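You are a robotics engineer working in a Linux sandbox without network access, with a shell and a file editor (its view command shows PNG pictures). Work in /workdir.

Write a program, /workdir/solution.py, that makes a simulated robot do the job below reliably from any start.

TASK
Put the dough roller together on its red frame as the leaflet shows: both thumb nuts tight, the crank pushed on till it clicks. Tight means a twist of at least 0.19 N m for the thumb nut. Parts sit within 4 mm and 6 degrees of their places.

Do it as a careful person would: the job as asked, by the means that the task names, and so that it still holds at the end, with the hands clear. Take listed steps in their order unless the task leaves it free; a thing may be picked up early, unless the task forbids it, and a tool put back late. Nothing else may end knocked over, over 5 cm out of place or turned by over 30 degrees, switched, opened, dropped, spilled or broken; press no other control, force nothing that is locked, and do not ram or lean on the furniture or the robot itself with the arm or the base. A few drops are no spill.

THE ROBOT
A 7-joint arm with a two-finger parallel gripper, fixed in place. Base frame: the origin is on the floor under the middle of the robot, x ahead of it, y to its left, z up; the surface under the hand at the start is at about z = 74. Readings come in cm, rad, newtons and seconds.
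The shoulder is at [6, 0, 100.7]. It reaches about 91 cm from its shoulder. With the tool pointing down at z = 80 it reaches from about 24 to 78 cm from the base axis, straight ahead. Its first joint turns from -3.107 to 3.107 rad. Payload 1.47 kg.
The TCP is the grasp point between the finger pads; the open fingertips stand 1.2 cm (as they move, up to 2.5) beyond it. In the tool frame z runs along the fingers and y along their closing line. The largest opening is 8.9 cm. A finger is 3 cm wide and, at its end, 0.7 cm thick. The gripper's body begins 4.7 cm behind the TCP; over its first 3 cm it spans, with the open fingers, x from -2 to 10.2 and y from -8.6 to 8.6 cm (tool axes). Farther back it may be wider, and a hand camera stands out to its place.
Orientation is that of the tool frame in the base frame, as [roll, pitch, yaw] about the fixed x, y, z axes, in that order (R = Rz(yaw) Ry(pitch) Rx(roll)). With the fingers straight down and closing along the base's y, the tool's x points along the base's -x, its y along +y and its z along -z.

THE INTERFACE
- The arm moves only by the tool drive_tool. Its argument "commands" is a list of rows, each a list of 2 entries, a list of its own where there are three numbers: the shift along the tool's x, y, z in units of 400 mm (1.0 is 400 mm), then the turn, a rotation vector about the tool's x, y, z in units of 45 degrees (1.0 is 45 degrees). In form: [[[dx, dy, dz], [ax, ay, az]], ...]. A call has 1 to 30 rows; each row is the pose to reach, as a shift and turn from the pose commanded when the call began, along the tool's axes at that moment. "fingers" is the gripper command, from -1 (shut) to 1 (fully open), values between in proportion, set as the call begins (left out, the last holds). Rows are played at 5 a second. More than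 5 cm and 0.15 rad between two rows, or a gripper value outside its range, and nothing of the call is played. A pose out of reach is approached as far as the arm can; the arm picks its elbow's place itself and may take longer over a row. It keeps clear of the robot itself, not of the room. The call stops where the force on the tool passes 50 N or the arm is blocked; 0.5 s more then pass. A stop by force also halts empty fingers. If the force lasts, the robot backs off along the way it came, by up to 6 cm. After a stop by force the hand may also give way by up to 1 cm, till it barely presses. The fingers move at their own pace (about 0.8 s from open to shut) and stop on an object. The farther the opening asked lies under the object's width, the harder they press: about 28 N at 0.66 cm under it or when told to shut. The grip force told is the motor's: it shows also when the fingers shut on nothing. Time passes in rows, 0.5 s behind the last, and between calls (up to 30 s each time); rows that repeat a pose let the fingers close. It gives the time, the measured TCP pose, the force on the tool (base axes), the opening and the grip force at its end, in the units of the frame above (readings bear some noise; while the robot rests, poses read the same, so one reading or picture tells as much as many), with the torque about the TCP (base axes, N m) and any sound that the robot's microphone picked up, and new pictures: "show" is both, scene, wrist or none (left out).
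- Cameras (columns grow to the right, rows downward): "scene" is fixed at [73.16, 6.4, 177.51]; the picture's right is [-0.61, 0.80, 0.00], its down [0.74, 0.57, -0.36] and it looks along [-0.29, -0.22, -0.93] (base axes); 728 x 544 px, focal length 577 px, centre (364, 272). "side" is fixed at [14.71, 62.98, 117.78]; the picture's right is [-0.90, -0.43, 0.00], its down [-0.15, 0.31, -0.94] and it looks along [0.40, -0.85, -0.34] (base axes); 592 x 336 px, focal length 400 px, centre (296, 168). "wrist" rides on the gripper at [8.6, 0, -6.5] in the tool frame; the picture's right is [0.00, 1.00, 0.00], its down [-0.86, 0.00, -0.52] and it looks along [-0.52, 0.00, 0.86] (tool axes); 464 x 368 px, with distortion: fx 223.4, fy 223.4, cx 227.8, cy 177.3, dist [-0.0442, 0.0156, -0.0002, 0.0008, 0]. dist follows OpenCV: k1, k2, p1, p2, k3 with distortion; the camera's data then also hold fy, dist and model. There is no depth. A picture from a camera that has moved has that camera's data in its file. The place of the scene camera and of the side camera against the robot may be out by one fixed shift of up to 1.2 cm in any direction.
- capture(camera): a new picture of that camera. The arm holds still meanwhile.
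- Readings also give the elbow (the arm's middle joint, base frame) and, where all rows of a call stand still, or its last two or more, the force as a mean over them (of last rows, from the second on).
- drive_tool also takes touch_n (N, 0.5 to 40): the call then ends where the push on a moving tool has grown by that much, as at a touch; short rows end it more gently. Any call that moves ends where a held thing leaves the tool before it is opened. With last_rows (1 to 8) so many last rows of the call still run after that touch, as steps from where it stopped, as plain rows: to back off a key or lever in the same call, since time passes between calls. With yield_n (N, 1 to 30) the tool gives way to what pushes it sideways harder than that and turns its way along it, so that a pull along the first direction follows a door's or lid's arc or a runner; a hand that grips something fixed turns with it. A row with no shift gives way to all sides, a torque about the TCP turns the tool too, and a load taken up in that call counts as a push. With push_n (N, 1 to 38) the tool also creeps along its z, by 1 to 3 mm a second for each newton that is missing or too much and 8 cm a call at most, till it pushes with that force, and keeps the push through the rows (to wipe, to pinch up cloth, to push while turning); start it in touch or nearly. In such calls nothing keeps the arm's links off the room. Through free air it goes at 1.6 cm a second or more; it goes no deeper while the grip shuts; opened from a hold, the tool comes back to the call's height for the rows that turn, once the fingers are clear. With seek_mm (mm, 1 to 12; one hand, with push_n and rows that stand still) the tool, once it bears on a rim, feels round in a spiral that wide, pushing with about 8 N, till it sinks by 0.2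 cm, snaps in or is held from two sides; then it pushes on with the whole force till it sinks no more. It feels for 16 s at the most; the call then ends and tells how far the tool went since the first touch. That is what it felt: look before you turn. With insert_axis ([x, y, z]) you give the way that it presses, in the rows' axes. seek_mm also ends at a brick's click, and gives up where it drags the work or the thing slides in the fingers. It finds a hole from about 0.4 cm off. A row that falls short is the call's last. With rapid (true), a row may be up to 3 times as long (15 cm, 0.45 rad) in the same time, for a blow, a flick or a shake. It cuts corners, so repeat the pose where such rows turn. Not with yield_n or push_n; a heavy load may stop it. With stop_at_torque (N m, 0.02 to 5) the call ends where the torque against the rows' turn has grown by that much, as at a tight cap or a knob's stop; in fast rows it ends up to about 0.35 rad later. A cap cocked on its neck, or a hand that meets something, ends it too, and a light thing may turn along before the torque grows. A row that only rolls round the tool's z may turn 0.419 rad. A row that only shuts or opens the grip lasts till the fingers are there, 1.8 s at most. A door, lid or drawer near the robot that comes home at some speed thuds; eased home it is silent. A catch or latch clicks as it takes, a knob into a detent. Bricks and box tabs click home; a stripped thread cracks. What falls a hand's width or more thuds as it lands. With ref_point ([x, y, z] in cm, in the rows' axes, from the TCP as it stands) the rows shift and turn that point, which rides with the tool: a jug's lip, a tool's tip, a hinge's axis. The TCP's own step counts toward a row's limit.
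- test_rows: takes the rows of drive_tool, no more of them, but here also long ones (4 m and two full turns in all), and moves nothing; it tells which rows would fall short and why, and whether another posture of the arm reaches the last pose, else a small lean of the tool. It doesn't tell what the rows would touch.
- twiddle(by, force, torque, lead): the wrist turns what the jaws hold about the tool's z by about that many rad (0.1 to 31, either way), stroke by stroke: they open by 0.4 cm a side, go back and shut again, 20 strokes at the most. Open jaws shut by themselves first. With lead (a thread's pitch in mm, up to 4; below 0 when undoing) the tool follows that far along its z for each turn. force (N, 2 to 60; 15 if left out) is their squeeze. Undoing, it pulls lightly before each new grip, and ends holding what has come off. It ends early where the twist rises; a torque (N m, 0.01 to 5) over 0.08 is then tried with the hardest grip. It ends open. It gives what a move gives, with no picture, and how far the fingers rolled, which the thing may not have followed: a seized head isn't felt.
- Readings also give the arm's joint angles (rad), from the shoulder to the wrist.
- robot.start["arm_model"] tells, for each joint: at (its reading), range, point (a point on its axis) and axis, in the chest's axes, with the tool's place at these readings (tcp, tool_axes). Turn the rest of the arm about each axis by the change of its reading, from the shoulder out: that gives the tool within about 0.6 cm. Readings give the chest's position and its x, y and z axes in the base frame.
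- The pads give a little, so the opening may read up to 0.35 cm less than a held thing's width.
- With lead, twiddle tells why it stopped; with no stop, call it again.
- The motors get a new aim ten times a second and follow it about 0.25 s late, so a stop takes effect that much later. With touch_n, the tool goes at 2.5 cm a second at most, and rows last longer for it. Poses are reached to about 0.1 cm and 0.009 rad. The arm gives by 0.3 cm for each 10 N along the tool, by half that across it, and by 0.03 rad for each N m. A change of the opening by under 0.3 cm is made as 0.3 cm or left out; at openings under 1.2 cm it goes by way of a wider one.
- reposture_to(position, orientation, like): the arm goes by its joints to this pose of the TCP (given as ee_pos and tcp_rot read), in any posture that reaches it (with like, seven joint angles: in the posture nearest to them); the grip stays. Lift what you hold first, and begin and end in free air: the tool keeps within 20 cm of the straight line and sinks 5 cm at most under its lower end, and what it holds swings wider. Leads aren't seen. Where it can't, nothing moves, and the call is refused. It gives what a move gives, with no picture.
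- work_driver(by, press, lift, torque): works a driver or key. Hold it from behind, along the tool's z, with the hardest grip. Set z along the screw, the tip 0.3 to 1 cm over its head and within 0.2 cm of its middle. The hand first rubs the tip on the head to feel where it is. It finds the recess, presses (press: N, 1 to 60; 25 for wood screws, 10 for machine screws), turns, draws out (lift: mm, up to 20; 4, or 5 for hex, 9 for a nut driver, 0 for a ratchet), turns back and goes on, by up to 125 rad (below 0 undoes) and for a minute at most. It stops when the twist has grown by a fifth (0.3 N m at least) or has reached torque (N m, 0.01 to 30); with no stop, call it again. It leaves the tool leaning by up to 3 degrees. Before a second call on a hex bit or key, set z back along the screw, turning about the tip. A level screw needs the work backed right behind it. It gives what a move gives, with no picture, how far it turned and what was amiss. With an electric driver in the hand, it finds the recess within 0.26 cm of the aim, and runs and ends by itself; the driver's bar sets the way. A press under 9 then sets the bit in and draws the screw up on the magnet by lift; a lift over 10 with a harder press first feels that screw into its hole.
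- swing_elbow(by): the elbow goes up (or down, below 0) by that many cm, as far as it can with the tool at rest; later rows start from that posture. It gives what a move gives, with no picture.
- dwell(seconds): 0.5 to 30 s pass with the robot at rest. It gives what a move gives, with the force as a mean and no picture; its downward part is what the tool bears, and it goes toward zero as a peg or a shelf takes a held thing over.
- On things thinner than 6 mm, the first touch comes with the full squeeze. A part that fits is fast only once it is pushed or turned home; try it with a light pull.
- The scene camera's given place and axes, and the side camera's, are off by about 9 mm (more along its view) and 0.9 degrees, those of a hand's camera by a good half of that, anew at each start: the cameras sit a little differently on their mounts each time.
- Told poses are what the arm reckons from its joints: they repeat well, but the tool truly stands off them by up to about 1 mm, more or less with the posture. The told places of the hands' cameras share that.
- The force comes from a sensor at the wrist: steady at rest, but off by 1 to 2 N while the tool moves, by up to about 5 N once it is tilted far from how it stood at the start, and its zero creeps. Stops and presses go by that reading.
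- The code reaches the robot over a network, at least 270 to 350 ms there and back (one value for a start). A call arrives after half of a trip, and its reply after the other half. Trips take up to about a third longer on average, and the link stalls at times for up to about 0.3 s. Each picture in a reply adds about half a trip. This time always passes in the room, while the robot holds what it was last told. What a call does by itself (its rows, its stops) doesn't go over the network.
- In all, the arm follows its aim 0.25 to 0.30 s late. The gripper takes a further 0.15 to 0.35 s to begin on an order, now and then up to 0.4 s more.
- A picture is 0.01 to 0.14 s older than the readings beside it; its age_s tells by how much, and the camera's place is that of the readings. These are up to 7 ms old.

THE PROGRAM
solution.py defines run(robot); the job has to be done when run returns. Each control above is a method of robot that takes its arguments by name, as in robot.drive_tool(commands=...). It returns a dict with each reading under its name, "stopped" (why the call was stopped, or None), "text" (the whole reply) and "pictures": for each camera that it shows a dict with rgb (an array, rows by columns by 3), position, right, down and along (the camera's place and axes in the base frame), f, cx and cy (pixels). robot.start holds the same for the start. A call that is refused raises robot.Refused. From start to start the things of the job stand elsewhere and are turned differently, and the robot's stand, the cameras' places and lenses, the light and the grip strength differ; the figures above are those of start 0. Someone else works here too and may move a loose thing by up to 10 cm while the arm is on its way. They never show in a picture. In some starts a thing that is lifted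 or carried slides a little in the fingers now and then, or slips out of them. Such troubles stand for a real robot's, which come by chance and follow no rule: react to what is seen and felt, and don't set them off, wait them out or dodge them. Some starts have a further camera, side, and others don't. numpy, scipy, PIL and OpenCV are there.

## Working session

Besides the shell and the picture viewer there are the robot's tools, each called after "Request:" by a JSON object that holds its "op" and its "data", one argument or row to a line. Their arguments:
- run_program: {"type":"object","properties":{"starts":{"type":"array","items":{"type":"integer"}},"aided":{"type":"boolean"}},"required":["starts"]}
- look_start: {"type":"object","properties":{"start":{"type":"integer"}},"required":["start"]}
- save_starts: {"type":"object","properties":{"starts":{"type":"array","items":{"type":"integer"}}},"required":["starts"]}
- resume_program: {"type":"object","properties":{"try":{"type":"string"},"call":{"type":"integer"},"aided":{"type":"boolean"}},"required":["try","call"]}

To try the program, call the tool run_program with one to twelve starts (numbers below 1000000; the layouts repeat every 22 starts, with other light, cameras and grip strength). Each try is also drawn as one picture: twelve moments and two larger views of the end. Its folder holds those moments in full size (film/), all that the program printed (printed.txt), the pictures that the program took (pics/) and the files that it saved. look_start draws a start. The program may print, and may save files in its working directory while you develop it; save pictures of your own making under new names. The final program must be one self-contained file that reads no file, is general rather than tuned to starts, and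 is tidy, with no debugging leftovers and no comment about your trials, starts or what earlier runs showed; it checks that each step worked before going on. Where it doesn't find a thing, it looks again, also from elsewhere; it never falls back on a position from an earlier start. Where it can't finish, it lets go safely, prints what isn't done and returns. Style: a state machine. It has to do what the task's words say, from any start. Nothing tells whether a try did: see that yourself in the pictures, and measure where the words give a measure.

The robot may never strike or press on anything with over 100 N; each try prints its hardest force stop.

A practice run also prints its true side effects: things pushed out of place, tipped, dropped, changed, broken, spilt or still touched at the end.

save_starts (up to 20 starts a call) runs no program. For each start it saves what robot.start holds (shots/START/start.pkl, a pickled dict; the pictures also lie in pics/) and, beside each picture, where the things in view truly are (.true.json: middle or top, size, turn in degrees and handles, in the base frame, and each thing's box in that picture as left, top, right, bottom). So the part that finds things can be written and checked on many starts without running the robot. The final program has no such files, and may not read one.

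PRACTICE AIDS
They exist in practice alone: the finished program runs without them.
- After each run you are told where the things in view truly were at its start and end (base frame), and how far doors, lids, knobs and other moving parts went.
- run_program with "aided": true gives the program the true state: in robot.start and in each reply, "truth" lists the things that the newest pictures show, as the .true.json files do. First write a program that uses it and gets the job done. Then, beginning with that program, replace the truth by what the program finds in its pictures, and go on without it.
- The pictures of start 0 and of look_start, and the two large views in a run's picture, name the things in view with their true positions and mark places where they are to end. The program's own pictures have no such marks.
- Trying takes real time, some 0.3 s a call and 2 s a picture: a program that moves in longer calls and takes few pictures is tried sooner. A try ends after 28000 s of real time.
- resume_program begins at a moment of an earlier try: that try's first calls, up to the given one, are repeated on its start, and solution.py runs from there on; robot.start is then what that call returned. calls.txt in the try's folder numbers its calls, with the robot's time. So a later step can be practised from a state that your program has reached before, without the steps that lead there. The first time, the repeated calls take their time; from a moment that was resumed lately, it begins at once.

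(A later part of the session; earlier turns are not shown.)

Request:
{"op": "run_program", "data": {
  "starts": [76,77,78,79,80,81,82,83],
  "aided": true
}}

```text
start 76: the program ran to its end; ended at 1302 s after 341 calls; force stops 0; side effects: none; picture: runs/025_start76/film.png
truly, at the start (base frame, cm): brass bearing block middle [57.5, -24.8, 74.9], turned -34.0 degrees; brass bearing block middle [68.3, -12.5, 74.9], turned 124.0 degrees; spacer block middle [61.8, -51.3, 75.7], turned 177.0 degrees; spacer block middle [74.8, -39.9, 75.7], turned -8.0 degrees; top block middle [49.8, -23.4, 75.2], turned -87.0 degrees; top block middle [42.4, -12.7, 75.2], turned -56.0 degrees; long-axled roller middle [50.5, 15.0, 76.4], turned 21.0 degrees; short-axled roller middle [56.7, 18.4, 76.4], turned 21.0 degrees; feed board middle [67.3, -1.6, 74.5], turned -86.0 degrees; feed board middle [53.9, -36.4, 74.5], turned -37.0 degrees; top plate middle [70.6, 19.6, 74.5], turned -83.0 degrees; crank middle [71.7, -19.4, 74.9], turned 6.0 degrees; thumb nut middle [63.7, -21.5, 74.7], turned -17.0 degrees; thumb nut middle [67.6, -31.9, 74.7], turned -15.0 degrees
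truly, at the end (base frame, cm): brass bearing block middle [55.8, -15.0, 80.1], turned -90.0 degrees; brass bearing block middle [55.8, -1.8, 80.1], turned 90.0 degrees; spacer block middle [55.8, -15.1, 82.7], turned 90.0 degrees; spacer block middle [55.8, -1.8, 82.7], turned -90.0 degrees; top block middle [55.8, -1.9, 85.7], turned -90.0 degrees; top block middle [55.8, -15.1, 85.7], turned -90.0 degrees; long-axled roller middle [55.9, -8.7, 80.9], turned -180.0 degrees; short-axled roller middle [55.8, -7.9, 84.4], turned 0.0 degrees; feed board middle [60.2, -8.4, 81.9], turned -89.0 degrees; feed board middle [51.3, -8.4, 81.9], turned -90.0 degrees; top plate middle [55.8, -8.5, 87.4], turned -89.0 degrees; crank middle [55.9, -19.3, 78.7], turned 179.0 degrees; thumb nut middle [57.8, -15.1, 88.7], turned -45.0 degrees; thumb nut middle [53.8, -1.9, 88.7], turned -35.0 degrees
drops 9 fails []
real 1639 in calls 1324
MB 261

start 77: the program ran to its end; ended at 1133 s after 305 calls; force stops 0; side effects: none; picture: runs/025_start77/film.png
truly, at the start (base frame, cm): brass bearing block middle [74.1, -32.8, 74.9], turned -67.0 degrees; brass bearing block middle [58.0, -50.0, 74.9], turned -90.0 degrees; spacer block middle [38.2, -8.4, 75.7], turned 142.0 degrees; spacer block middle [36.3, -31.2, 75.7], turned 157.0 degrees; top block middle [42.3, -34.4, 75.2], turned -108.0 degrees; top block middle [66.7, -43.6, 75.2], turned -12.0 degrees; long-axled roller middle [49.4, 9.0, 76.4], turned -3.0 degrees; short-axled roller middle [56.4, 9.6, 76.4], turned -3.0 degrees; feed board middle [70.5, -9.2, 74.5], turned -175.0 degrees; feed board middle [70.0, -21.1, 74.5], turned 42.0 degrees; top plate middle [69.4, 10.8, 74.5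], turned 119.0 degrees; crank middle [63.7, -32.3, 74.9], turned -15.0 degrees; thumb nut middle [53.9, -38.6, 74.7], turned -83.0 degrees; thumb nut middle [66.7, -55.4, 74.7], turned -156.0 degrees
truly, at the end (base frame, cm): brass bearing block middle [55.8, -6.9, 80.1], turned -90.0 degrees; brass bearing block middle [55.8, -20.1, 80.1], turned 90.0 degrees; spacer block middle [44.4, -12.5, 75.7], turned -66.0 degrees; spacer block middle [36.3, -31.2, 75.7], turned 157.0 degrees; top block middle [42.3, -34.4, 75.2], turned -108.0 degrees; top block middle [66.7, -43.6, 75.2], turned -12.0 degrees; long-axled roller middle [21.9, -4.7, 75.6], turned 178.0 degrees; short-axled roller middle [55.6, 9.8, 76.4], turned -9.0 degrees; feed board middle [51.4, -13.4, 81.9], turned -90.0 degrees; feed board middle [60.2, -13.4, 81.9], turned -90.0 degrees; top plate middle [62.6, 5.2, 74.5], turned -102.0 degrees; crank middle [63.7, -32.1, 74.9], turned -14.0 degrees; thumb nut middle [53.9, -38.6, 74.7], turned -83.0 degrees; thumb nut middle [66.7, -55.4, 74.7], turned -156.0 degrees; roller rest middle [52.2, 10.0, 75.0], turned -99.0 degrees; chilled dough ball middle [51.7, 36.4, 75.6], turned -108.0 degrees
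drops 7 fails ['long-axled roller', 'top plate']
real 1566 in calls 998
MB 268

start 78: the program ran to its end; ended at 1647 s after 443 calls; force stops 0; side effects: none; picture: runs/025_start78/film.png
truly, at the start (base frame, cm): brass bearing block middle [46.6, 3.2, 74.9], turned -107.0 degrees; brass bearing block middle [46.0, -8.4, 74.9], turned -31.0 degrees; spacer block middle [59.5, -11.5, 75.7], turned -105.0 degrees; spacer block middle [53.5, -41.2, 75.7], turned -159.0 degrees; top block middle [42.2, -2.8, 75.2], turned 20.0 degrees; top block middle [71.7, -15.3, 75.2], turned -46.0 degrees; long-axled roller middle [40.5, 29.3, 76.4], turned -27.0 degrees; short-axled roller middle [47.2, 27.0, 76.4], turned -27.0 degrees; feed board middle [70.9, 0.6, 74.5], turned -113.0 degrees; feed board middle [69.5, -26.7, 74.5], turned 101.0 degrees; top plate middle [64.9, 22.4, 74.5], turned 113.0 degrees; crank middle [59.1, -17.5, 74.9], turned 4.0 degrees; thumb nut middle [64.7, -10.3, 74.7], turned 177.0 degrees; thumb nut middle [49.3, -33.7, 74.7], turned 114.0 degrees; roller rest middle [43.9, 28.1, 75.0], turned -117.0 degrees
truly, at the end (base frame, cm): brass bearing block middle [55.8, -5.1, 80.1], turned -89.0 degrees; brass bearing block middle [55.8, 8.2, 80.1], turned 90.0 degrees; spacer block middle [55.8, -5.1, 82.7], turned -90.0 degrees; spacer block middle [55.8, 8.2, 82.7], turned -90.0 degrees; top block middle [55.8, -5.1, 85.7], turned 90.0 degrees; top block middle [55.8, 8.1, 85.7], turned -90.0 degrees; long-axled roller middle [55.8, 1.3, 80.9], turned 0.0 degrees; short-axled roller middle [55.8, 2.1, 84.4], turned 0.0 degrees; feed board middle [51.4, 1.6, 81.9], turned -90.0 degrees; feed board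 middle [60.2, 1.6, 81.9], turned 90.0 degrees; top plate middle [55.8, 1.5, 87.4], turned -90.0 degrees; crank middle [55.8, -9.3, 78.7], turned 4.0 degrees; thumb nut middle [53.8, 8.1, 88.7], turned 149.0 degrees; thumb nut middle [57.8, -5.1, 88.7], turned -72.0 degrees
drops 11 fails []
real 2002 in calls 1563
MB 314

start 79: the program ran to its end; ended at 1044 s after 222 calls; force stops 0; side effects: none; picture: runs/025_start79/film.png
truly, at the start (base frame, cm): brass bearing block middle [67.6, 4.6, 74.9], turned 163.0 degrees; brass bearing block middle [54.0, -18.5, 74.9], turned 157.0 degrees; spacer block middle [41.7, 1.1, 75.7], turned 53.0 degrees; spacer block middle [42.9, -11.3, 75.7], turned -153.0 degrees; top block middle [67.2, -10.8, 75.2], turned 51.0 degrees; top block middle [44.0, -16.7, 75.2], turned 136.0 degrees; long-axled roller middle [38.3, 22.8, 76.4], turned -7.0 degrees; short-axled roller middle [45.4, 22.9, 76.4], turned -7.0 degrees; feed board middle [68.3, 16.1, 74.5], turned -1.0 degrees; feed board middle [72.0, -31.0, 74.5], turned -130.0 degrees; top plate middle [68.6, 30.4, 74.5], turned -127.0 degrees; crank middle [66.3, -17.1, 74.9], turned -1.0 degrees; thumb nut middle [61.7, -25.6, 74.7], turned 122.0 degrees; thumb nut middle [37.0, 0.2, 74.7], turned 96.0 degrees
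truly, at the end (base frame, cm): brass bearing block middle [55.9, 8.1, 87.0], turned 90.0 degrees; brass bearing block middle [55.8, -5.1, 80.1], turned 89.0 degrees; spacer block middle [41.7, 1.1, 75.7], turned 53.0 degrees; spacer block middle [42.9, -11.3, 75.7], turned -153.0 degrees; top block middle [67.2, -10.8, 75.2], turned 51.0 degrees; top block middle [44.0, -16.7, 75.2], turned 136.0 degrees; long-axled roller middle [38.3, 22.8, 76.4], turned -7.0 degrees; short-axled roller middle [45.4, 22.9, 76.4], turned -7.0 degrees; feed board middle [51.4, 1.6, 81.9], turned -90.0 degrees; feed board middle [60.2, 1.6, 81.9], turned 90.0 degrees; top plate middle [55.7, 1.5, 88.2], turned -90.0 degrees; crank middle [66.3, -17.1, 74.9], turned -1.0 degrees; thumb nut middle [61.7, -25.6, 74.7], turned 122.0 degrees; thumb nut middle [37.0, 0.2, 74.7], turned 96.0 degrees; roller rest middle [42.0, 22.8, 75.0], turned -97.0 degrees; chilled dough ball middle [51.7, 51.4, 75.6], turned -108.0 degrees
drops 4 fails ['brass bearing block', 'top plate']
real 1388 in calls 837
MB 289

start 80: the program ran to its end; ended at 1430 s after 392 calls; force stops 0; side effects: none; picture: runs/025_start80/film.png
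truly, at the start (base frame, cm): brass bearing block middle [65.3, -39.9, 74.9], turned -167.0 degrees; brass bearing block middle [72.9, -49.5, 74.9], turned 117.0 degrees; spacer block middle [75.4, -41.4, 75.7], turned 6.0 degrees; spacer block middle [52.3, -41.4, 75.7], turned -74.0 degrees; top block middle [64.7, -19.2, 75.2], turned -19.0 degrees; top block middle [44.4, -20.1, 75.2], turned 37.0 degrees; long-axled roller middle [40.9, 12.3, 76.4], turned -23.0 degrees; short-axled roller middle [47.8, 10.5, 76.4], turned -23.0 degrees; feed board middle [67.9, -3.9, 74.5], turned 142.0 degrees; feed board middle [70.8, -21.0, 74.5], turned -90.0 degrees; top plate middle [64.2, 15.5, 74.5], turned -77.0 degrees; crank middle [59.9, -27.7, 74.9], turned 11.0 degrees; thumb nut middle [49.8, -50.1, 74.7], turned -85.0 degrees; thumb nut middle [40.0, -28.1, 74.7], turned -149.0 degrees; roller rest middle [44.5, 11.4, 75.0], turned -113.0 degrees
truly, at the end (base frame, cm): brass bearing block middle [55.8, -20.1, 80.1], turned -90.0 degrees; brass bearing block middle [55.8, -6.8, 80.1], turned 90.0 degrees; spacer block middle [55.8, -6.8, 82.7], turned -90.0 degrees; spacer block middle [55.8, -20.1, 82.7], turned -90.0 degrees; top block middle [55.8, -6.8, 85.7], turned -90.0 degrees; top block middle [55.8, -20.0, 85.7], turned -90.0 degrees; long-axled roller middle [55.8, -13.7, 80.9], turned 180.0 degrees; short-axled roller middle [55.8, -13.0, 84.4], turned 0.0 degrees; feed board middle [51.4, -13.4, 81.9], turned -90.0 degrees; feed board middle [60.2, -13.4, 81.9], turned 90.0 degrees; top plate middle [55.8, -13.6, 87.4], turned -90.0 degrees; crank middle [55.8, -24.3, 78.7], turned 1.0 degrees; thumb nut middle [53.8, -6.9, 88.7], turned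 -74.0 degrees; thumb nut middle [57.8, -20.1, 88.7], turned -159.0 degrees; roller rest middle [44.2, 11.5, 75.0], turned -113.0 degrees
drops 9 fails []
real 1760 in calls 1414
MB 283

start 81: the program ran to its end; ended at 1820 s after 457 calls; force stops 0; side effects: none; picture: runs/025_start81/film.png
truly, at the start (base frame, cm): brass bearing block middle [51.1, 16.7, 74.9], turned -96.0 degrees; brass bearing block middle [73.9, -10.9, 74.9], turned 129.0 degrees; spacer block middle [62.9, -14.4, 75.7], turned -20.0 degrees; spacer block middle [79.6, -23.5, 75.7], turned 175.0 degrees; top block middle [33.0, -21.3, 75.2], turned 53.0 degrees; top block middle [58.8, -15.0, 75.2], turned 178.0 degrees; long-axled roller middle [45.2, 30.6, 76.4], turned -30.0 degrees; short-axled roller middle [51.8, 28.0, 76.4], turned -30.0 degrees; feed board middle [70.9, 19.5, 74.5], turned -63.0 degrees; feed board middle [42.9, -13.1, 74.5], turned -21.0 degrees; top plate middle [70.3, 30.4, 74.5], turned -2.0 degrees; crank middle [67.6, -20.6, 74.9], turned -2.0 degrees; thumb nut middle [67.9, 5.2, 74.7], turned 49.0 degrees; thumb nut middle [62.9, -32.4, 74.7], turned -33.0 degrees
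truly, at the end (base frame, cm): brass bearing block middle [55.8, -5.1, 80.1], turned -90.0 degrees; brass bearing block middle [55.8, 8.2, 80.1], turned -90.0 degrees; spacer block middle [55.8, -5.1, 82.7], turned -90.0 degrees; spacer block middle [55.8, 8.1, 82.7], turned 90.0 degrees; top block middle [49.3, -24.9, 75.2], turned 158.0 degrees; top block middle [58.8, -15.0, 75.2], turned 178.0 degrees; long-axled roller middle [55.8, 1.2, 80.9], turned 0.0 degrees; short-axled roller middle [55.8, 1.9, 84.4], turned 0.0 degrees; feed board middle [60.2, 1.5, 81.9], turned -90.0 degrees; feed board middle [51.4, 1.6, 81.9], turned 90.0 degrees; top plate middle [55.8, 1.5, 87.4], turned -91.0 degrees; crank middle [55.8, -9.3, 78.7], turned 10.0 degrees; thumb nut middle [53.8, 8.1, 88.7], turned -79.0 degrees; thumb nut middle [57.8, -5.1, 88.7], turned -44.0 degrees
drops 8 fails ['top block']
real 2306 in calls 1846
MB 338

start 82: the program ran to its end; ended at 2348 s after 476 calls; force stops 0; side effects: none; picture: runs/025_start82/film.png
truly, at the start (base frame, cm): brass bearing block middle [34.9, 35.6, 74.9], turned 61.0 degrees; brass bearing block middle [67.0, 3.4, 74.9], turned 91.0 degrees; spacer block middle [67.1, 42.6, 75.7], turned 65.0 degrees; spacer block middle [48.9, 26.6, 75.7], turned -5.0 degrees; top block middle [60.1, 21.0, 75.2], turned 4.0 degrees; top block middle [63.6, 51.2, 75.2], turned 78.0 degrees; long-axled roller middle [25.4, 54.3, 76.4], turned 19.0 degrees; short-axled roller middle [31.7, 57.5, 76.4], turned 19.0 degrees; feed board middle [51.6, 54.5, 74.5], turned -158.0 degrees; feed board middle [76.7, 13.0, 74.5], turned -155.0 degrees; top plate middle [40.3, 63.3, 74.5], turned -49.0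 degrees; crank middle [73.0, 37.1, 74.9], turned 32.0 degrees; thumb nut middle [62.8, 26.0, 74.7], turned -78.0 degrees; thumb nut middle [86.7, 26.8, 74.7], turned 58.0 degrees
truly, at the end (base frame, cm): brass bearing block middle [57.2, 35.8, 80.1], turned 135.0 degrees; brass bearing block middle [47.8, 45.2, 80.1], turned 135.0 degrees; spacer block middle [47.9, 10.4, 75.0], turned 119.0 degrees; spacer block middle [57.2, 35.8, 82.7], turned -45.0 degrees; top block middle [58.4, 21.0, 75.0], turned 2.0 degrees; top block middle [63.6, 51.2, 75.2], turned 78.0 degrees; long-axled roller middle [52.8, 40.2, 80.9], turned 45.0 degrees; short-axled roller middle [31.5, 57.5, 76.4], turned 19.0 degrees; feed board middle [51.6, 54.5, 74.5], turned -158.0 degrees; feed board middle [76.7, 13.0, 74.5], turned -155.0 degrees; top plate middle [40.3, 63.3, 74.5], turned -49.0 degrees; crank middle [73.0, 37.1, 74.9], turned 32.0 degrees; thumb nut middle [62.8, 26.0, 74.7], turned -78.0 degrees; thumb nut middle [86.7, 26.8, 74.7], turned 58.0 degrees
Traceback (most recent call last):
  File "solution.py", line 2194, in call
    if len(s.log)>=LIMIT[0] or time.time()-s.t0>LIMIT[1]: raise Watchdog('limit')
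                                                          ^^^^^^^^^^^^^^^^^^^^^^^
<run_path>.Watchdog: limit
drops 5 fails []
real 2701 in calls 1834
MB 574

start 83: the program ran to its end; ended at 2393 s after 593 calls; force stops 0; side effects: none; picture: runs/025_start83/film.png
truly, at the start (base frame, cm): brass bearing block middle [65.4, -53.1, 74.9], turned 161.0 degrees; brass bearing block middle [42.0, -27.4, 74.9], turned 74.0 degrees; spacer block middle [36.2, -34.3, 75.7], turned 164.0 degrees; spacer block middle [49.0, -37.4, 75.7], turned -170.0 degrees; top block middle [52.8, -50.1, 75.2], turned -40.0 degrees; top block middle [52.4, -44.2, 75.2], turned 98.0 degrees; long-axled roller middle [43.8, 6.2, 76.4], turned -34.0 degrees; short-axled roller middle [50.1, 3.1, 76.4], turned -34.0 degrees; feed board middle [70.2, -12.1, 74.5], turned 5.0 degrees; feed board middle [68.8, -29.1, 74.5], turned 133.0 degrees; top plate middle [64.1, 1.3, 74.5], turned 77.0 degrees; crank middle [61.1, -45.1, 74.9], turned 16.0 degrees; thumb nut middle [41.9, -20.3, 74.7], turned 108.0 degrees; thumb nut middle [43.5, -43.9, 74.7], turned -154.0 degrees
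truly, at the end (base frame, cm): brass bearing block middle [55.8, -16.8, 80.1], turned -90.0 degrees; brass bearing block middle [55.9, -30.1, 80.1], turned 90.0 degrees; spacer block middle [55.8, -30.1, 82.7], turned -90.0 degrees; spacer block middle [55.8, -16.8, 82.7], turned -90.0 degrees; top block middle [51.7, -49.2, 75.0], turned 140.0 degrees; top block middle [55.8, -30.1, 85.7], turned 89.0 degrees; long-axled roller middle [55.8, -24.0, 81.0], turned 0.0 degrees; short-axled roller middle [55.8, -22.9, 84.4], turned 0.0 degrees; feed board middle [51.4, -23.5, 81.9], turned 90.0 degrees; feed board middle [60.2, -23.4, 81.9], turned -90.0 degrees; top plate middle [55.9, -23.5, 87.4], turned 90.0 degrees; crank middle [65.9, -37.9, 76.0], turned 155.0 degrees; thumb nut middle [57.8, -30.1, 88.7], turned 40.0 degrees; thumb nut middle [53.8, -16.9, 88.7], turned -153.0 degrees; leaflet middle [87.6, -25.7, 87.3], turned -92.0 degrees; roller rest middle [47.0, 4.7, 75.0], turned -124.0 degrees
Traceback (most recent call last):
  File "solution.py", line 2194, in call
    if len(s.log)>=LIMIT[0] or time.time()-s.t0>LIMIT[1]: raise Watchdog('limit')
                                                          ^^^^^^^^^^^^^^^^^^^^^^^
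<run_path>.Watchdog: limit
drops 4 fails ['top block']
real 2702 in calls 2137
MB 542
```

```bash
cd /workdir; ls; ls src tmp | head -120; wc -l src/*
```

```text
pics
runs
shots
solution.py
src
start0
tmp
src:
a_geometry.py
b_models.py
c_vision.py
d_motion.py
e_world.py
f_survey.py
g_grasp.py
h_fitting.py
i_job.py

tmp:
a.jpg
a.png
b.png
ba.py
build.sh
c.png
c1.txt
c2.txt
cases.pkl
cases.py
cases_017_start28.pkl
cases_017_start29.pkl
cases_017_start38.pkl
cases_017_start41.pkl
clean_a.py
clean_b.py
d1.py
d10.py
d2.py
d3.py
d4.py
d5.py
d6.py
d7.py
d8.py
d9.py
dm.py
e1.py
e10.py
e11.py
e12.py
e13.py
e14.py
e15.py
e16.py
e17.py
e2.py
e20.py
e21.py
e22.py
e23.py
e24.py
e25.py
e3.py
e4.py
e5.py
e6.py
e7.py
e8.py
e9.py
ed.py
final.py
fr.pkl
fr.py
fr2.pkl
fr2.py
ids.txt
kin.py
lay.py
lf.py
lg.py
lib0.py
m.jpg
mont.py
off.py
ov.py
pa.py
rec.py
replay.py
sc0.png
sc12.png
sc18.png
sc6.png
src_1450
src_1630
src_drop
st.py
t1.py
t10.py
t11.py
t12.py
t13.py
t14.py
t15.py
t16.py
t17.py
t18.py
t19.py
t2.py
t20.py
t21.py
t22.py
t23.py
t24.py
t25.py
t26.py
t27.py
t28.py
t29.py
t3.py
t30.py
t31.py
t32.py
t33.py
t34.py
t35.py
t36.py
t37.py
   195 src/a_geometry.py
   257 src/b_models.py
   305 src/c_vision.py
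   188 src/d_motion.py
   154 src/e_world.py
   303 src/f_survey.py
   344 src/g_grasp.py
   268 src/h_fitting.py
   150 src/i_job.py
  2164 total
```

```bash
cd /workdir; for s in 79 81; do echo == $s; grep -v -E "lowered|^frame|took|hold" runs/025_start$s/out.txt | cut -c1-200 | head -90; done
```

```text
== 79
  find feed boar 0.64 [ 72.3 -30.8  74. ]
brass bearing block # 7 t 28.3 fit [-21.  52.  83. 268.   0.   0.] 3.4
DROP brass bearing block 1 23 [ -1.3 -19.5   4.9]
setback: the part has left the fingers
  lost at [ -1.3 -19.5   4.9] # 15
  leads brass bea [ 54.6 -18.3  74.9]L3=1.07 [ 57.  -19.3  76.4]L1=0.22
  make brass bea [ 54.6 -18.2  74.9]L0=1.50 [ 54.5 -18.2  74.9]L3=1.38 [ 54.6 -18.3  75. ]L1=0.78 [1.5, 0.78, 0.64, 1.38]
brass bearing block # 20 t 93.1 fit [-21.  52.  83. 256.   0.   0.] 3.4
TRUTH take brass bearing block [([11.6, 3.0, 0.9], 163.0, 0, [1.9, 3.2, 1.8]), ([-1.7, -19.8, 0.9], 145.0, 0, [1.9, 3.2, 1.8])]
  frame [-0.08  0.05] 0.07
  seated [-0.01  0.08 -0.05] [-0.2 -0.6 -0.2] sure 1.30
brass bearing block # 32 t 130.6 fit [  4.  62.  83. 248.   0.   0.] 2.9
DROP brass bearing block 16 21 [-0.1  6.6 14.4]
setback: the part has left the fingers
  lost at [-0.1  6.6 14.4] # 40
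  seated [-0.3   0.36  0.39] [-1.3  0.7 -1.2] sure 0.15
  seated [-0.27 -0.31  0.27] [-1.6 -0.2  2.7] sure 0.12
setback: the brass bearing block is not on its seat
  leads brass bea [41.4 -1.1 75.6]L2=0.37 [38.7 -2.2 74.9]L3=0.37 [46.9  0.6 76.2]L2=0.21
  leads brass bea [58.8 -4.5 76.2]L2=0.05 [60.6 -5.6 75.6]L2=0.05
  see feed boar moved 0.25 sure 0.68
  leads brass bea 
  leads brass bea 
  leads brass bea [67.7 44.6 74.9]L3=0.10 [70.9 44.7 74.9]L3=0.06
  leads brass bea [50.1 23.1 76.4]L2=0.04 [50.4 27.6 76.4]L2=0.01
  leads brass bea 
  leads brass bea 
  leads brass bea [42.4 22.4 75.7]L3=0.22 [42.8 24.8 76.4]L2=0.16
  leads brass bea [41.5 23.7 76.4]L2=0.06
  leads brass bea 
  leads brass bea 
  leads brass bea 
  leads brass bea 
setback: the brass bearing block is not to be seen
  leads brass bea [49.7 16.6 75.8]L1=0.10
  leads brass bea [37.9 -0.9 75.6]L2=0.11 [67.3 22.9 75. ]L1=0.05
  leads brass bea [62.9 -0.7 76.2]L2=0.22
  see feed boar moved 0.19 sure 0.66
  leads brass bea 
  leads brass bea 
  leads brass bea 
  leads brass bea 
  leads brass bea 
  leads brass bea 
  leads brass bea [42.1 24.3 76.4]L2=0.09
  leads brass bea 
  leads brass bea 
  leads brass bea 
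  leads brass bea 
setback: the brass bearing block is not to be seen
Not done: brass bearing block, long-axled roller, spacer block, spacer block, short-axled roller, top block, top block, feed board, feed board, top plate, thumb nut, thumb nut, crank
TRUTH FAILED brass bearing block [([-0.1, 6.6, 13.0], 90.0, 31, [1.9, 3.2, 1.8]), ([-0.2, -6.6, 6.1], 89.0, 0, [1.9, 3.2, 1.8])]
FAILED brass bearing block
feed board # 90 t 436.6 move [ 15.  61.  83. 163.  25.  -7.] 6.5
  put 0.02
feed board # 99 t 462.8 fit [ 13.  63.  92. 181.  15.   0.] 2.5
  frame [-0.06  0.02] -0.11
  slide [-0.11  0.   -0.08] [-0.   0.1 -0. ] sure 0.91 frame 0.68 [0.65 0.82]
  pulled [ 0.02  0.12 -0.1 ] F [-0.2 -1.   0.2] w 1.01 False
  seated [-0.04  0.22  0.02] [-0.2 -0.7  0.2] sure 0.86
feed board # 116 t 507.5 move [-28.  72.  83. 259.   7.  33.] 6.5
  put 0.06
feed board # 125 t 535.9 fit [-31.  54.  92. 180.  15.   0.] 2.5
  frame [-0.16 -0.07] -0.01
  slide [-0.09  0.   -0.13] [-0.   0.3 -0. ] sure 0.99 frame 0.50 [0.7  0.83]
  pulled [ 0.    0.21 -0.05] F [-0.6 -1.4  0.4] w 1.01 False
  seated [-0.01  0.11  0.05] [ 0.  -0.7  0.5] sure 1.13
top plate # 142 t 579.5 fit [ 26.  70.  82. 208.   0.   0.] 6.9
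DROP top plate 2 2 [13.  28.8  3.9]
setback: the part has left the fingers
  lost at [13.  28.8  3.9] # 149
  leads top plate [69.  30.3 74.5]L0=1.07 [71.5 33.7 74.5]L0=0.38 [68.5 41.4 74.5]L0=0.27
  make top plate [68.9 30.3 74.5]L0=1.09 [66.4 26.8 74.5]L0=0.36 [1.09]
top plate # 154 t 612.3 fit [ 26.  70.  82. 208.   0.   0.] 6.9
TRUTH take top plate [([12.8, 28.6, 0.5], -127.0, 0, [15.6, 5.4, 1.0])]
DROP top plate 22 22 [-0.   0.  15.4]
setback: the part has left the fingers
  lost at [-0.   0.  15.4] # 162
  seated [ 0.15 -0.04  0.78] [-6.3  0.2  0.1] sure 1.02
  seated [ 0.16 -0.08  0.86] [-6.6  0.1  0. ] sure 1.03
setback: the top plate does not sit right
  make top plate [56.2  1.5 88.8]L0=0.31 [55.9  1.6 88.3]L0t=0.27 [53.2  0.8 75.2]L0=0.23 [0.31]
  see crank moved 0.33 sure 1.24
  see top block moved 0.35 sure 1.35
  leads top plate [56.6  3.4 88.8]L0=0.38 [46.3  0.6 82.9]L0=0.24 [53.8 -1.8 88.8]L0=0.23
  make top plate [56.2  1.6 88.8]L0=0.38 [55.3  0.9 90.9]L0t=0.33 [55.9  1.6 88.2]L0t=0.27 [0.38]
  leads top plate [ 60.1 -13.3  74.5]L0=0.14 [47.7 -2.3 75.2]L0=0.11 [57.  -3.8 88.8]L0=0.10
  leads top plate [75.4  5.7 74.5]L0=0.27 [ 75.1 -10.   74.5]L0=0.23 [ 75.1 -14.2  74.5]L0=0.16
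  leads top plate [75.4  9.2 74.5]L0=0.14 [ 75.1 -10.1  74.5]L0=0.13 [65.2  6.  82.9]L0=0.11
  leads top plate [49.6 -0.7 82.9]L0=0.16 [48.5 -5.  75.2]L0=0.16 [44.9 -6.8 74.5]L0=0.16
== 81
brass bearing block # 6 t 27.6 fit [ 20.  48.  83. 154.   0.   0.] 3.4
  frame [-0.04  0.04] -0.01
  seated [0.   0.03 0.  ] [-0.3 -0.4  0.3] sure 1.33
brass bearing block # 18 t 87.3 fit [-9. 69. 83. 48.  0.  0.] 3.4
  frame [-0.01  0.04] 0.08
  seated [ 0.07 -0.03  0.05] [ 0.5 -0.8  0. ] sure 1.15
long-axled roller # 31 t 123.0 fit [ 39.  51.  84. 202.   0.   0.] 4.7
DROP long-axled roller 17 23 [ 0.  0. 17.]
setback: the part has left the fingers
  lost at [ 0. -0. 17.] # 39
  seated [-0.09  0.02 -0.02] [-0.2  0.   0.1] sure 1.49
spacer block # 42 t 149.0 fit [-14.  59.  85. 264.   0.   0.] 2.6
TRUTH take spacer block [([7.0, -16.1, 1.7], -20.0, 0, [1.9, 3.2, 3.5]), ([23.7, -25.2, 1.7], 175.0, 0, [1.9, 3.2, 3.5])]
  frame [-0.04  0.05] 0.02
  seated [-0.    0.05  0.1 ] [-0.1  0.1 -0.6] sure 0.96
spacer block # 54 t 178.6 move [-18.  76.  84. 213.  40.  26.] 5.8
  put 0.12
spacer block # 63 t 203.5 fit [-24.  66.  85. 252.   0.   0.] 3.4
  frame [0.03 0.02] 0.04
  seated [-0.04 -0.    0.14] [0.2 0.4 0.9] sure 1.07
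short-axled roller # 75 t 237.6 fit [ 32.  54.  84. 208.   0.   0.] 4.7
  frame [ 0.01 -0.02] -0.04
  seated [ 0.02 -0.04 -0.01] [-0.   0.  -0.1] sure 1.48
top block # 87 t 266.7 fit [-38.  34.  84. 182.   0.   0.] 3.4
DROP top block 16 20 [ 0.1 -6.7 13.6]
STILL HELD 1.91
  frame [-0.04  0.02] 0.03
  felt [-0.13 -0.14  2.22] F [-3.43  0.11  7.25] None stopped in row 3: it sank and bears again, or is held from two sides; 
  felt [-0.2  -0.15  2.18] F [-1.7   0.35  7.57] None stopped in row 3: it sank and bears again, or is held from two sides; 
  felt [-0.27 -0.13  2.2 ] F [-1.75  0.46  7.34] None stopped in row 3: it sank and bears again, or is held from two sides; 
setback: the top block does not go in
  frame [-0.04  0.01] -0.00
  felt [-0.34 -0.03  1.76] F [-1.22  0.13  7.33] None 
  felt [-0.43  0.1   1.76] F [-2.73 -1.37  7.1 ] None stopped in row 3: it sank and bears again, or is held from two sides; 
  felt [-0.5   0.05  1.71] F [-1.79 -0.21  7.3 ] None stopped in row 3: it sank and bears again, or is held from two sides; 
setback: the top block does not go in
  frame [-0.07  0.01] 0.03
  felt [-0.4  0.1  1.7] F [-1.61 -0.36  7.46] None stopped in row 3: it sank and bears again, or is held from two sides; 
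  felt [-0.48  0.13  1.72] F [-1.67 -0.76  7.4 ] None stopped in row 3: it sank and bears again, or is held from two sides; 
  felt [-0.73  0.06  1.79] F [-1.67  0.24  7.32] None stopped in row 3: it sank and bears again, or is held from two sides; 
setback: the top block does not go in
  put 0.72
top block # 129 t 402.4 fit [-37.  44.  84. 180.  -0.  -0.] 3.4
  see feed boar moved 0.09 sure 0.62
  see top block moved 0.95 sure 0.73
TRUTH take top block [([-0.0, -6.7, 13.6], 89.0, 65, [1.9, 3.2, 2.4]), ([2.9, -16.6, 1.2], 178.0, 0, [1.9, 3.2, 2.4]), ([-0.0, -6.7, 13.4], 89.0, 57, [1.9, 3.2, 2.4]), ([-0.0, -6.7, 18.4], 89.0, 65, [
  frame [-0.04  0.01] 0.06
  felt [0.35 0.43 1.39] F [-0.39 -0.2   6.77] None stopped in row 3: it sank and bears again, or is held from two sides; 
  felt [0.21 0.34 1.34] F [-1.04 -0.63  7.72] None stopped in row 3: it sank and bears again, or is held from two sides; 
  felt [0.07 0.31 1.36] F [-2.3   0.06  7.59] None stopped in row 3: it sank and bears again, or is held from two sides; 
setback: the top block does not go in
  frame [-0.02  0.04] 0.03
  felt [ 0.71 -0.01  0.5 ] F [1.24 0.06 6.26] None stopped in row 3: it sank and bears again, or is held from two sides; 
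  seated [ 0.3  -0.33  1.53] [-1.  -0.8 -2.6] sure 0.51
  seated [ 0.28 -0.37  1.07] [-0.7 -0.1 -3.1] sure 0.44
setback: the top block is not on its seat
  leads top block [ 46.1 -17.3  76.6]L2=0.44 [ 44.1 -19.5  75.2]L0=0.26 [ 41.3 -19.3  75. ]L1=0.16
  see feed boar moved 0.08 sure 0.67
  make top block [ 46.7 -17.1  75.9]L1=0.23 [ 46.2 -17.4  75.9]L1=0.20 [ 46.7 -17.1  75.9]L1=0.16 [0.07, 0.23, 0.11, 0.12]
  leads top block [ 69.3 -18.9  76.4]L1=0.14 [ 61.1 -14.6  77. ]L2=0.05 [ 69.  -17.7  76.4]L1=0.05
  leads top block [ 66.1 -26.9  76.4]L1=0.04 [64.8 -3.1 75.6]L1=0.04 [ 63.1 -11.6  76.4]L1=0.03
  leads top block [ 51.1 -18.   76.6]L2=0.16 [ 50.  -15.9  75.9]L1=0.14 [ 71.  -20.8  77. ]L2=0.09
  leads top block [ 60.4 -13.5  76.6]L0=0.26 [48.7 -1.3 75.6]L1=0.20 [ 60.2 -17.   76.4]L1=0.06
  leads top block [ 60.4 -13.5  76.6]L0=0.26 [18.9 -0.4 75.2]L0=0.00 [16.4 -9.9 75. ]L1=0.00
  make top block [ 66.7 -19.   76.3]L1=0.18 [62.5 -7.4 75.6]L2=0.10 [ 61.4 -13.1  77. ]L2=0.08 [0.06, 0.18, 0.1, 0.07]
  leads top block [58.2 46.6 75.2]L0=0.30 [56.5 31.2 75.8]L1=0.12 [55.5 28.7 76. ]L0=0.12
  leads top block [65.3 45.4 75.6]L2=0.10 [75.  42.1 76.6]L2=0.09 [69.  45.7 75.2]L0=0.08
  leads top block [61.1 32.7 76. ]L1=0.06 [59.8 34.3 76.6]L2=0.02 [20.4 19.7 75.2]L0=0.00
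  leads top block [50.1 45.7 75.2]L0=0.21 [61.5 33.4 76. ]L1=0.10 [54.5 28.4 76.4]L2=0.09
  make top block [56.8 44.7 75. ]L1=0.22 [58.2 45.6 75.6]L2=0.16 [56.8 45.  74.6]L1t=0.15 [0.11, 0.22, 0.16, 0.12]
  see feed boar moved 0.06 sure 0.54
  leads top block [ 46.8 -18.3  75.9]L1=0.21 [ 43.5 -18.5  76.6]L2=0.11 [ 43.3 -16.4  75. ]L1=0.06
  leads top block [ 46.8 -18.3  75.9]L1=0.21 [ 62.3 -24.   76.6]L0=0.08 [ 45.8 -19.4  76.6]L2=0.01
  leads top block [ 70.5 -23.3  76.6]L0=0.41 [ 67.8 -20.1  76.3]L1=0.27 [ 61.  -17.   76.3]L1=0.25
  make top block [ 70.3 -23.7  76.6]L0=0.30 [ 69.7 -23.9  76.3]L1=0.24 [ 70.5 -23.8  76.6]L3=0.24 [0.3, 0.24, 0.17, 0.24]
  leads top block [ 69.9 -22.4  76.6]L3=0.24 [ 58.5 -16.5  77. ]L2=0.18 [ 62.5 -17.8  77. ]L2=0.17
  make top block [ 58.9 -14.5  76.3]L1=0.23 [ 59.  -15.2  76.6]L0=0.21 [ 58.7 -14.3  76.3]L1=0.21 [0.21, 0.23, 0.19, 0.18]
setback: the top block is not to be seen
Not done: top block, top block, feed board, feed board, top plate, thumb nut, thumb nut, crank
FAILED top block
feed board # 187 t 697.0 move [-20.  43.  83. 178. -24.   1.] 6.5
  put -0.10
feed board # 196 t 722.4 fit [-27.  52.  92. 180.  15.  -0.] 2.5
  frame [-0.05  0.01] -0.01
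  slide [ 0.02  0.   -0.06] [-0.  1.  0.] sure 0.88 frame 0.45 [0.64 0.84]
  pulled [ 0.01  0.09 -0.05] F [ 1.3 -0.1  0.1] w 0.99 False
  seated [ 0.04 -0.15  0.07] [0.1 0.  0.1] sure 0.82
feed board # 213 t 767.8 move [ 20.  67.  83.  97.   4. -34.] 6.5
DROP feed board 10 19 [10.2 18.5  6.9]
setback: the part has left the fingers
```

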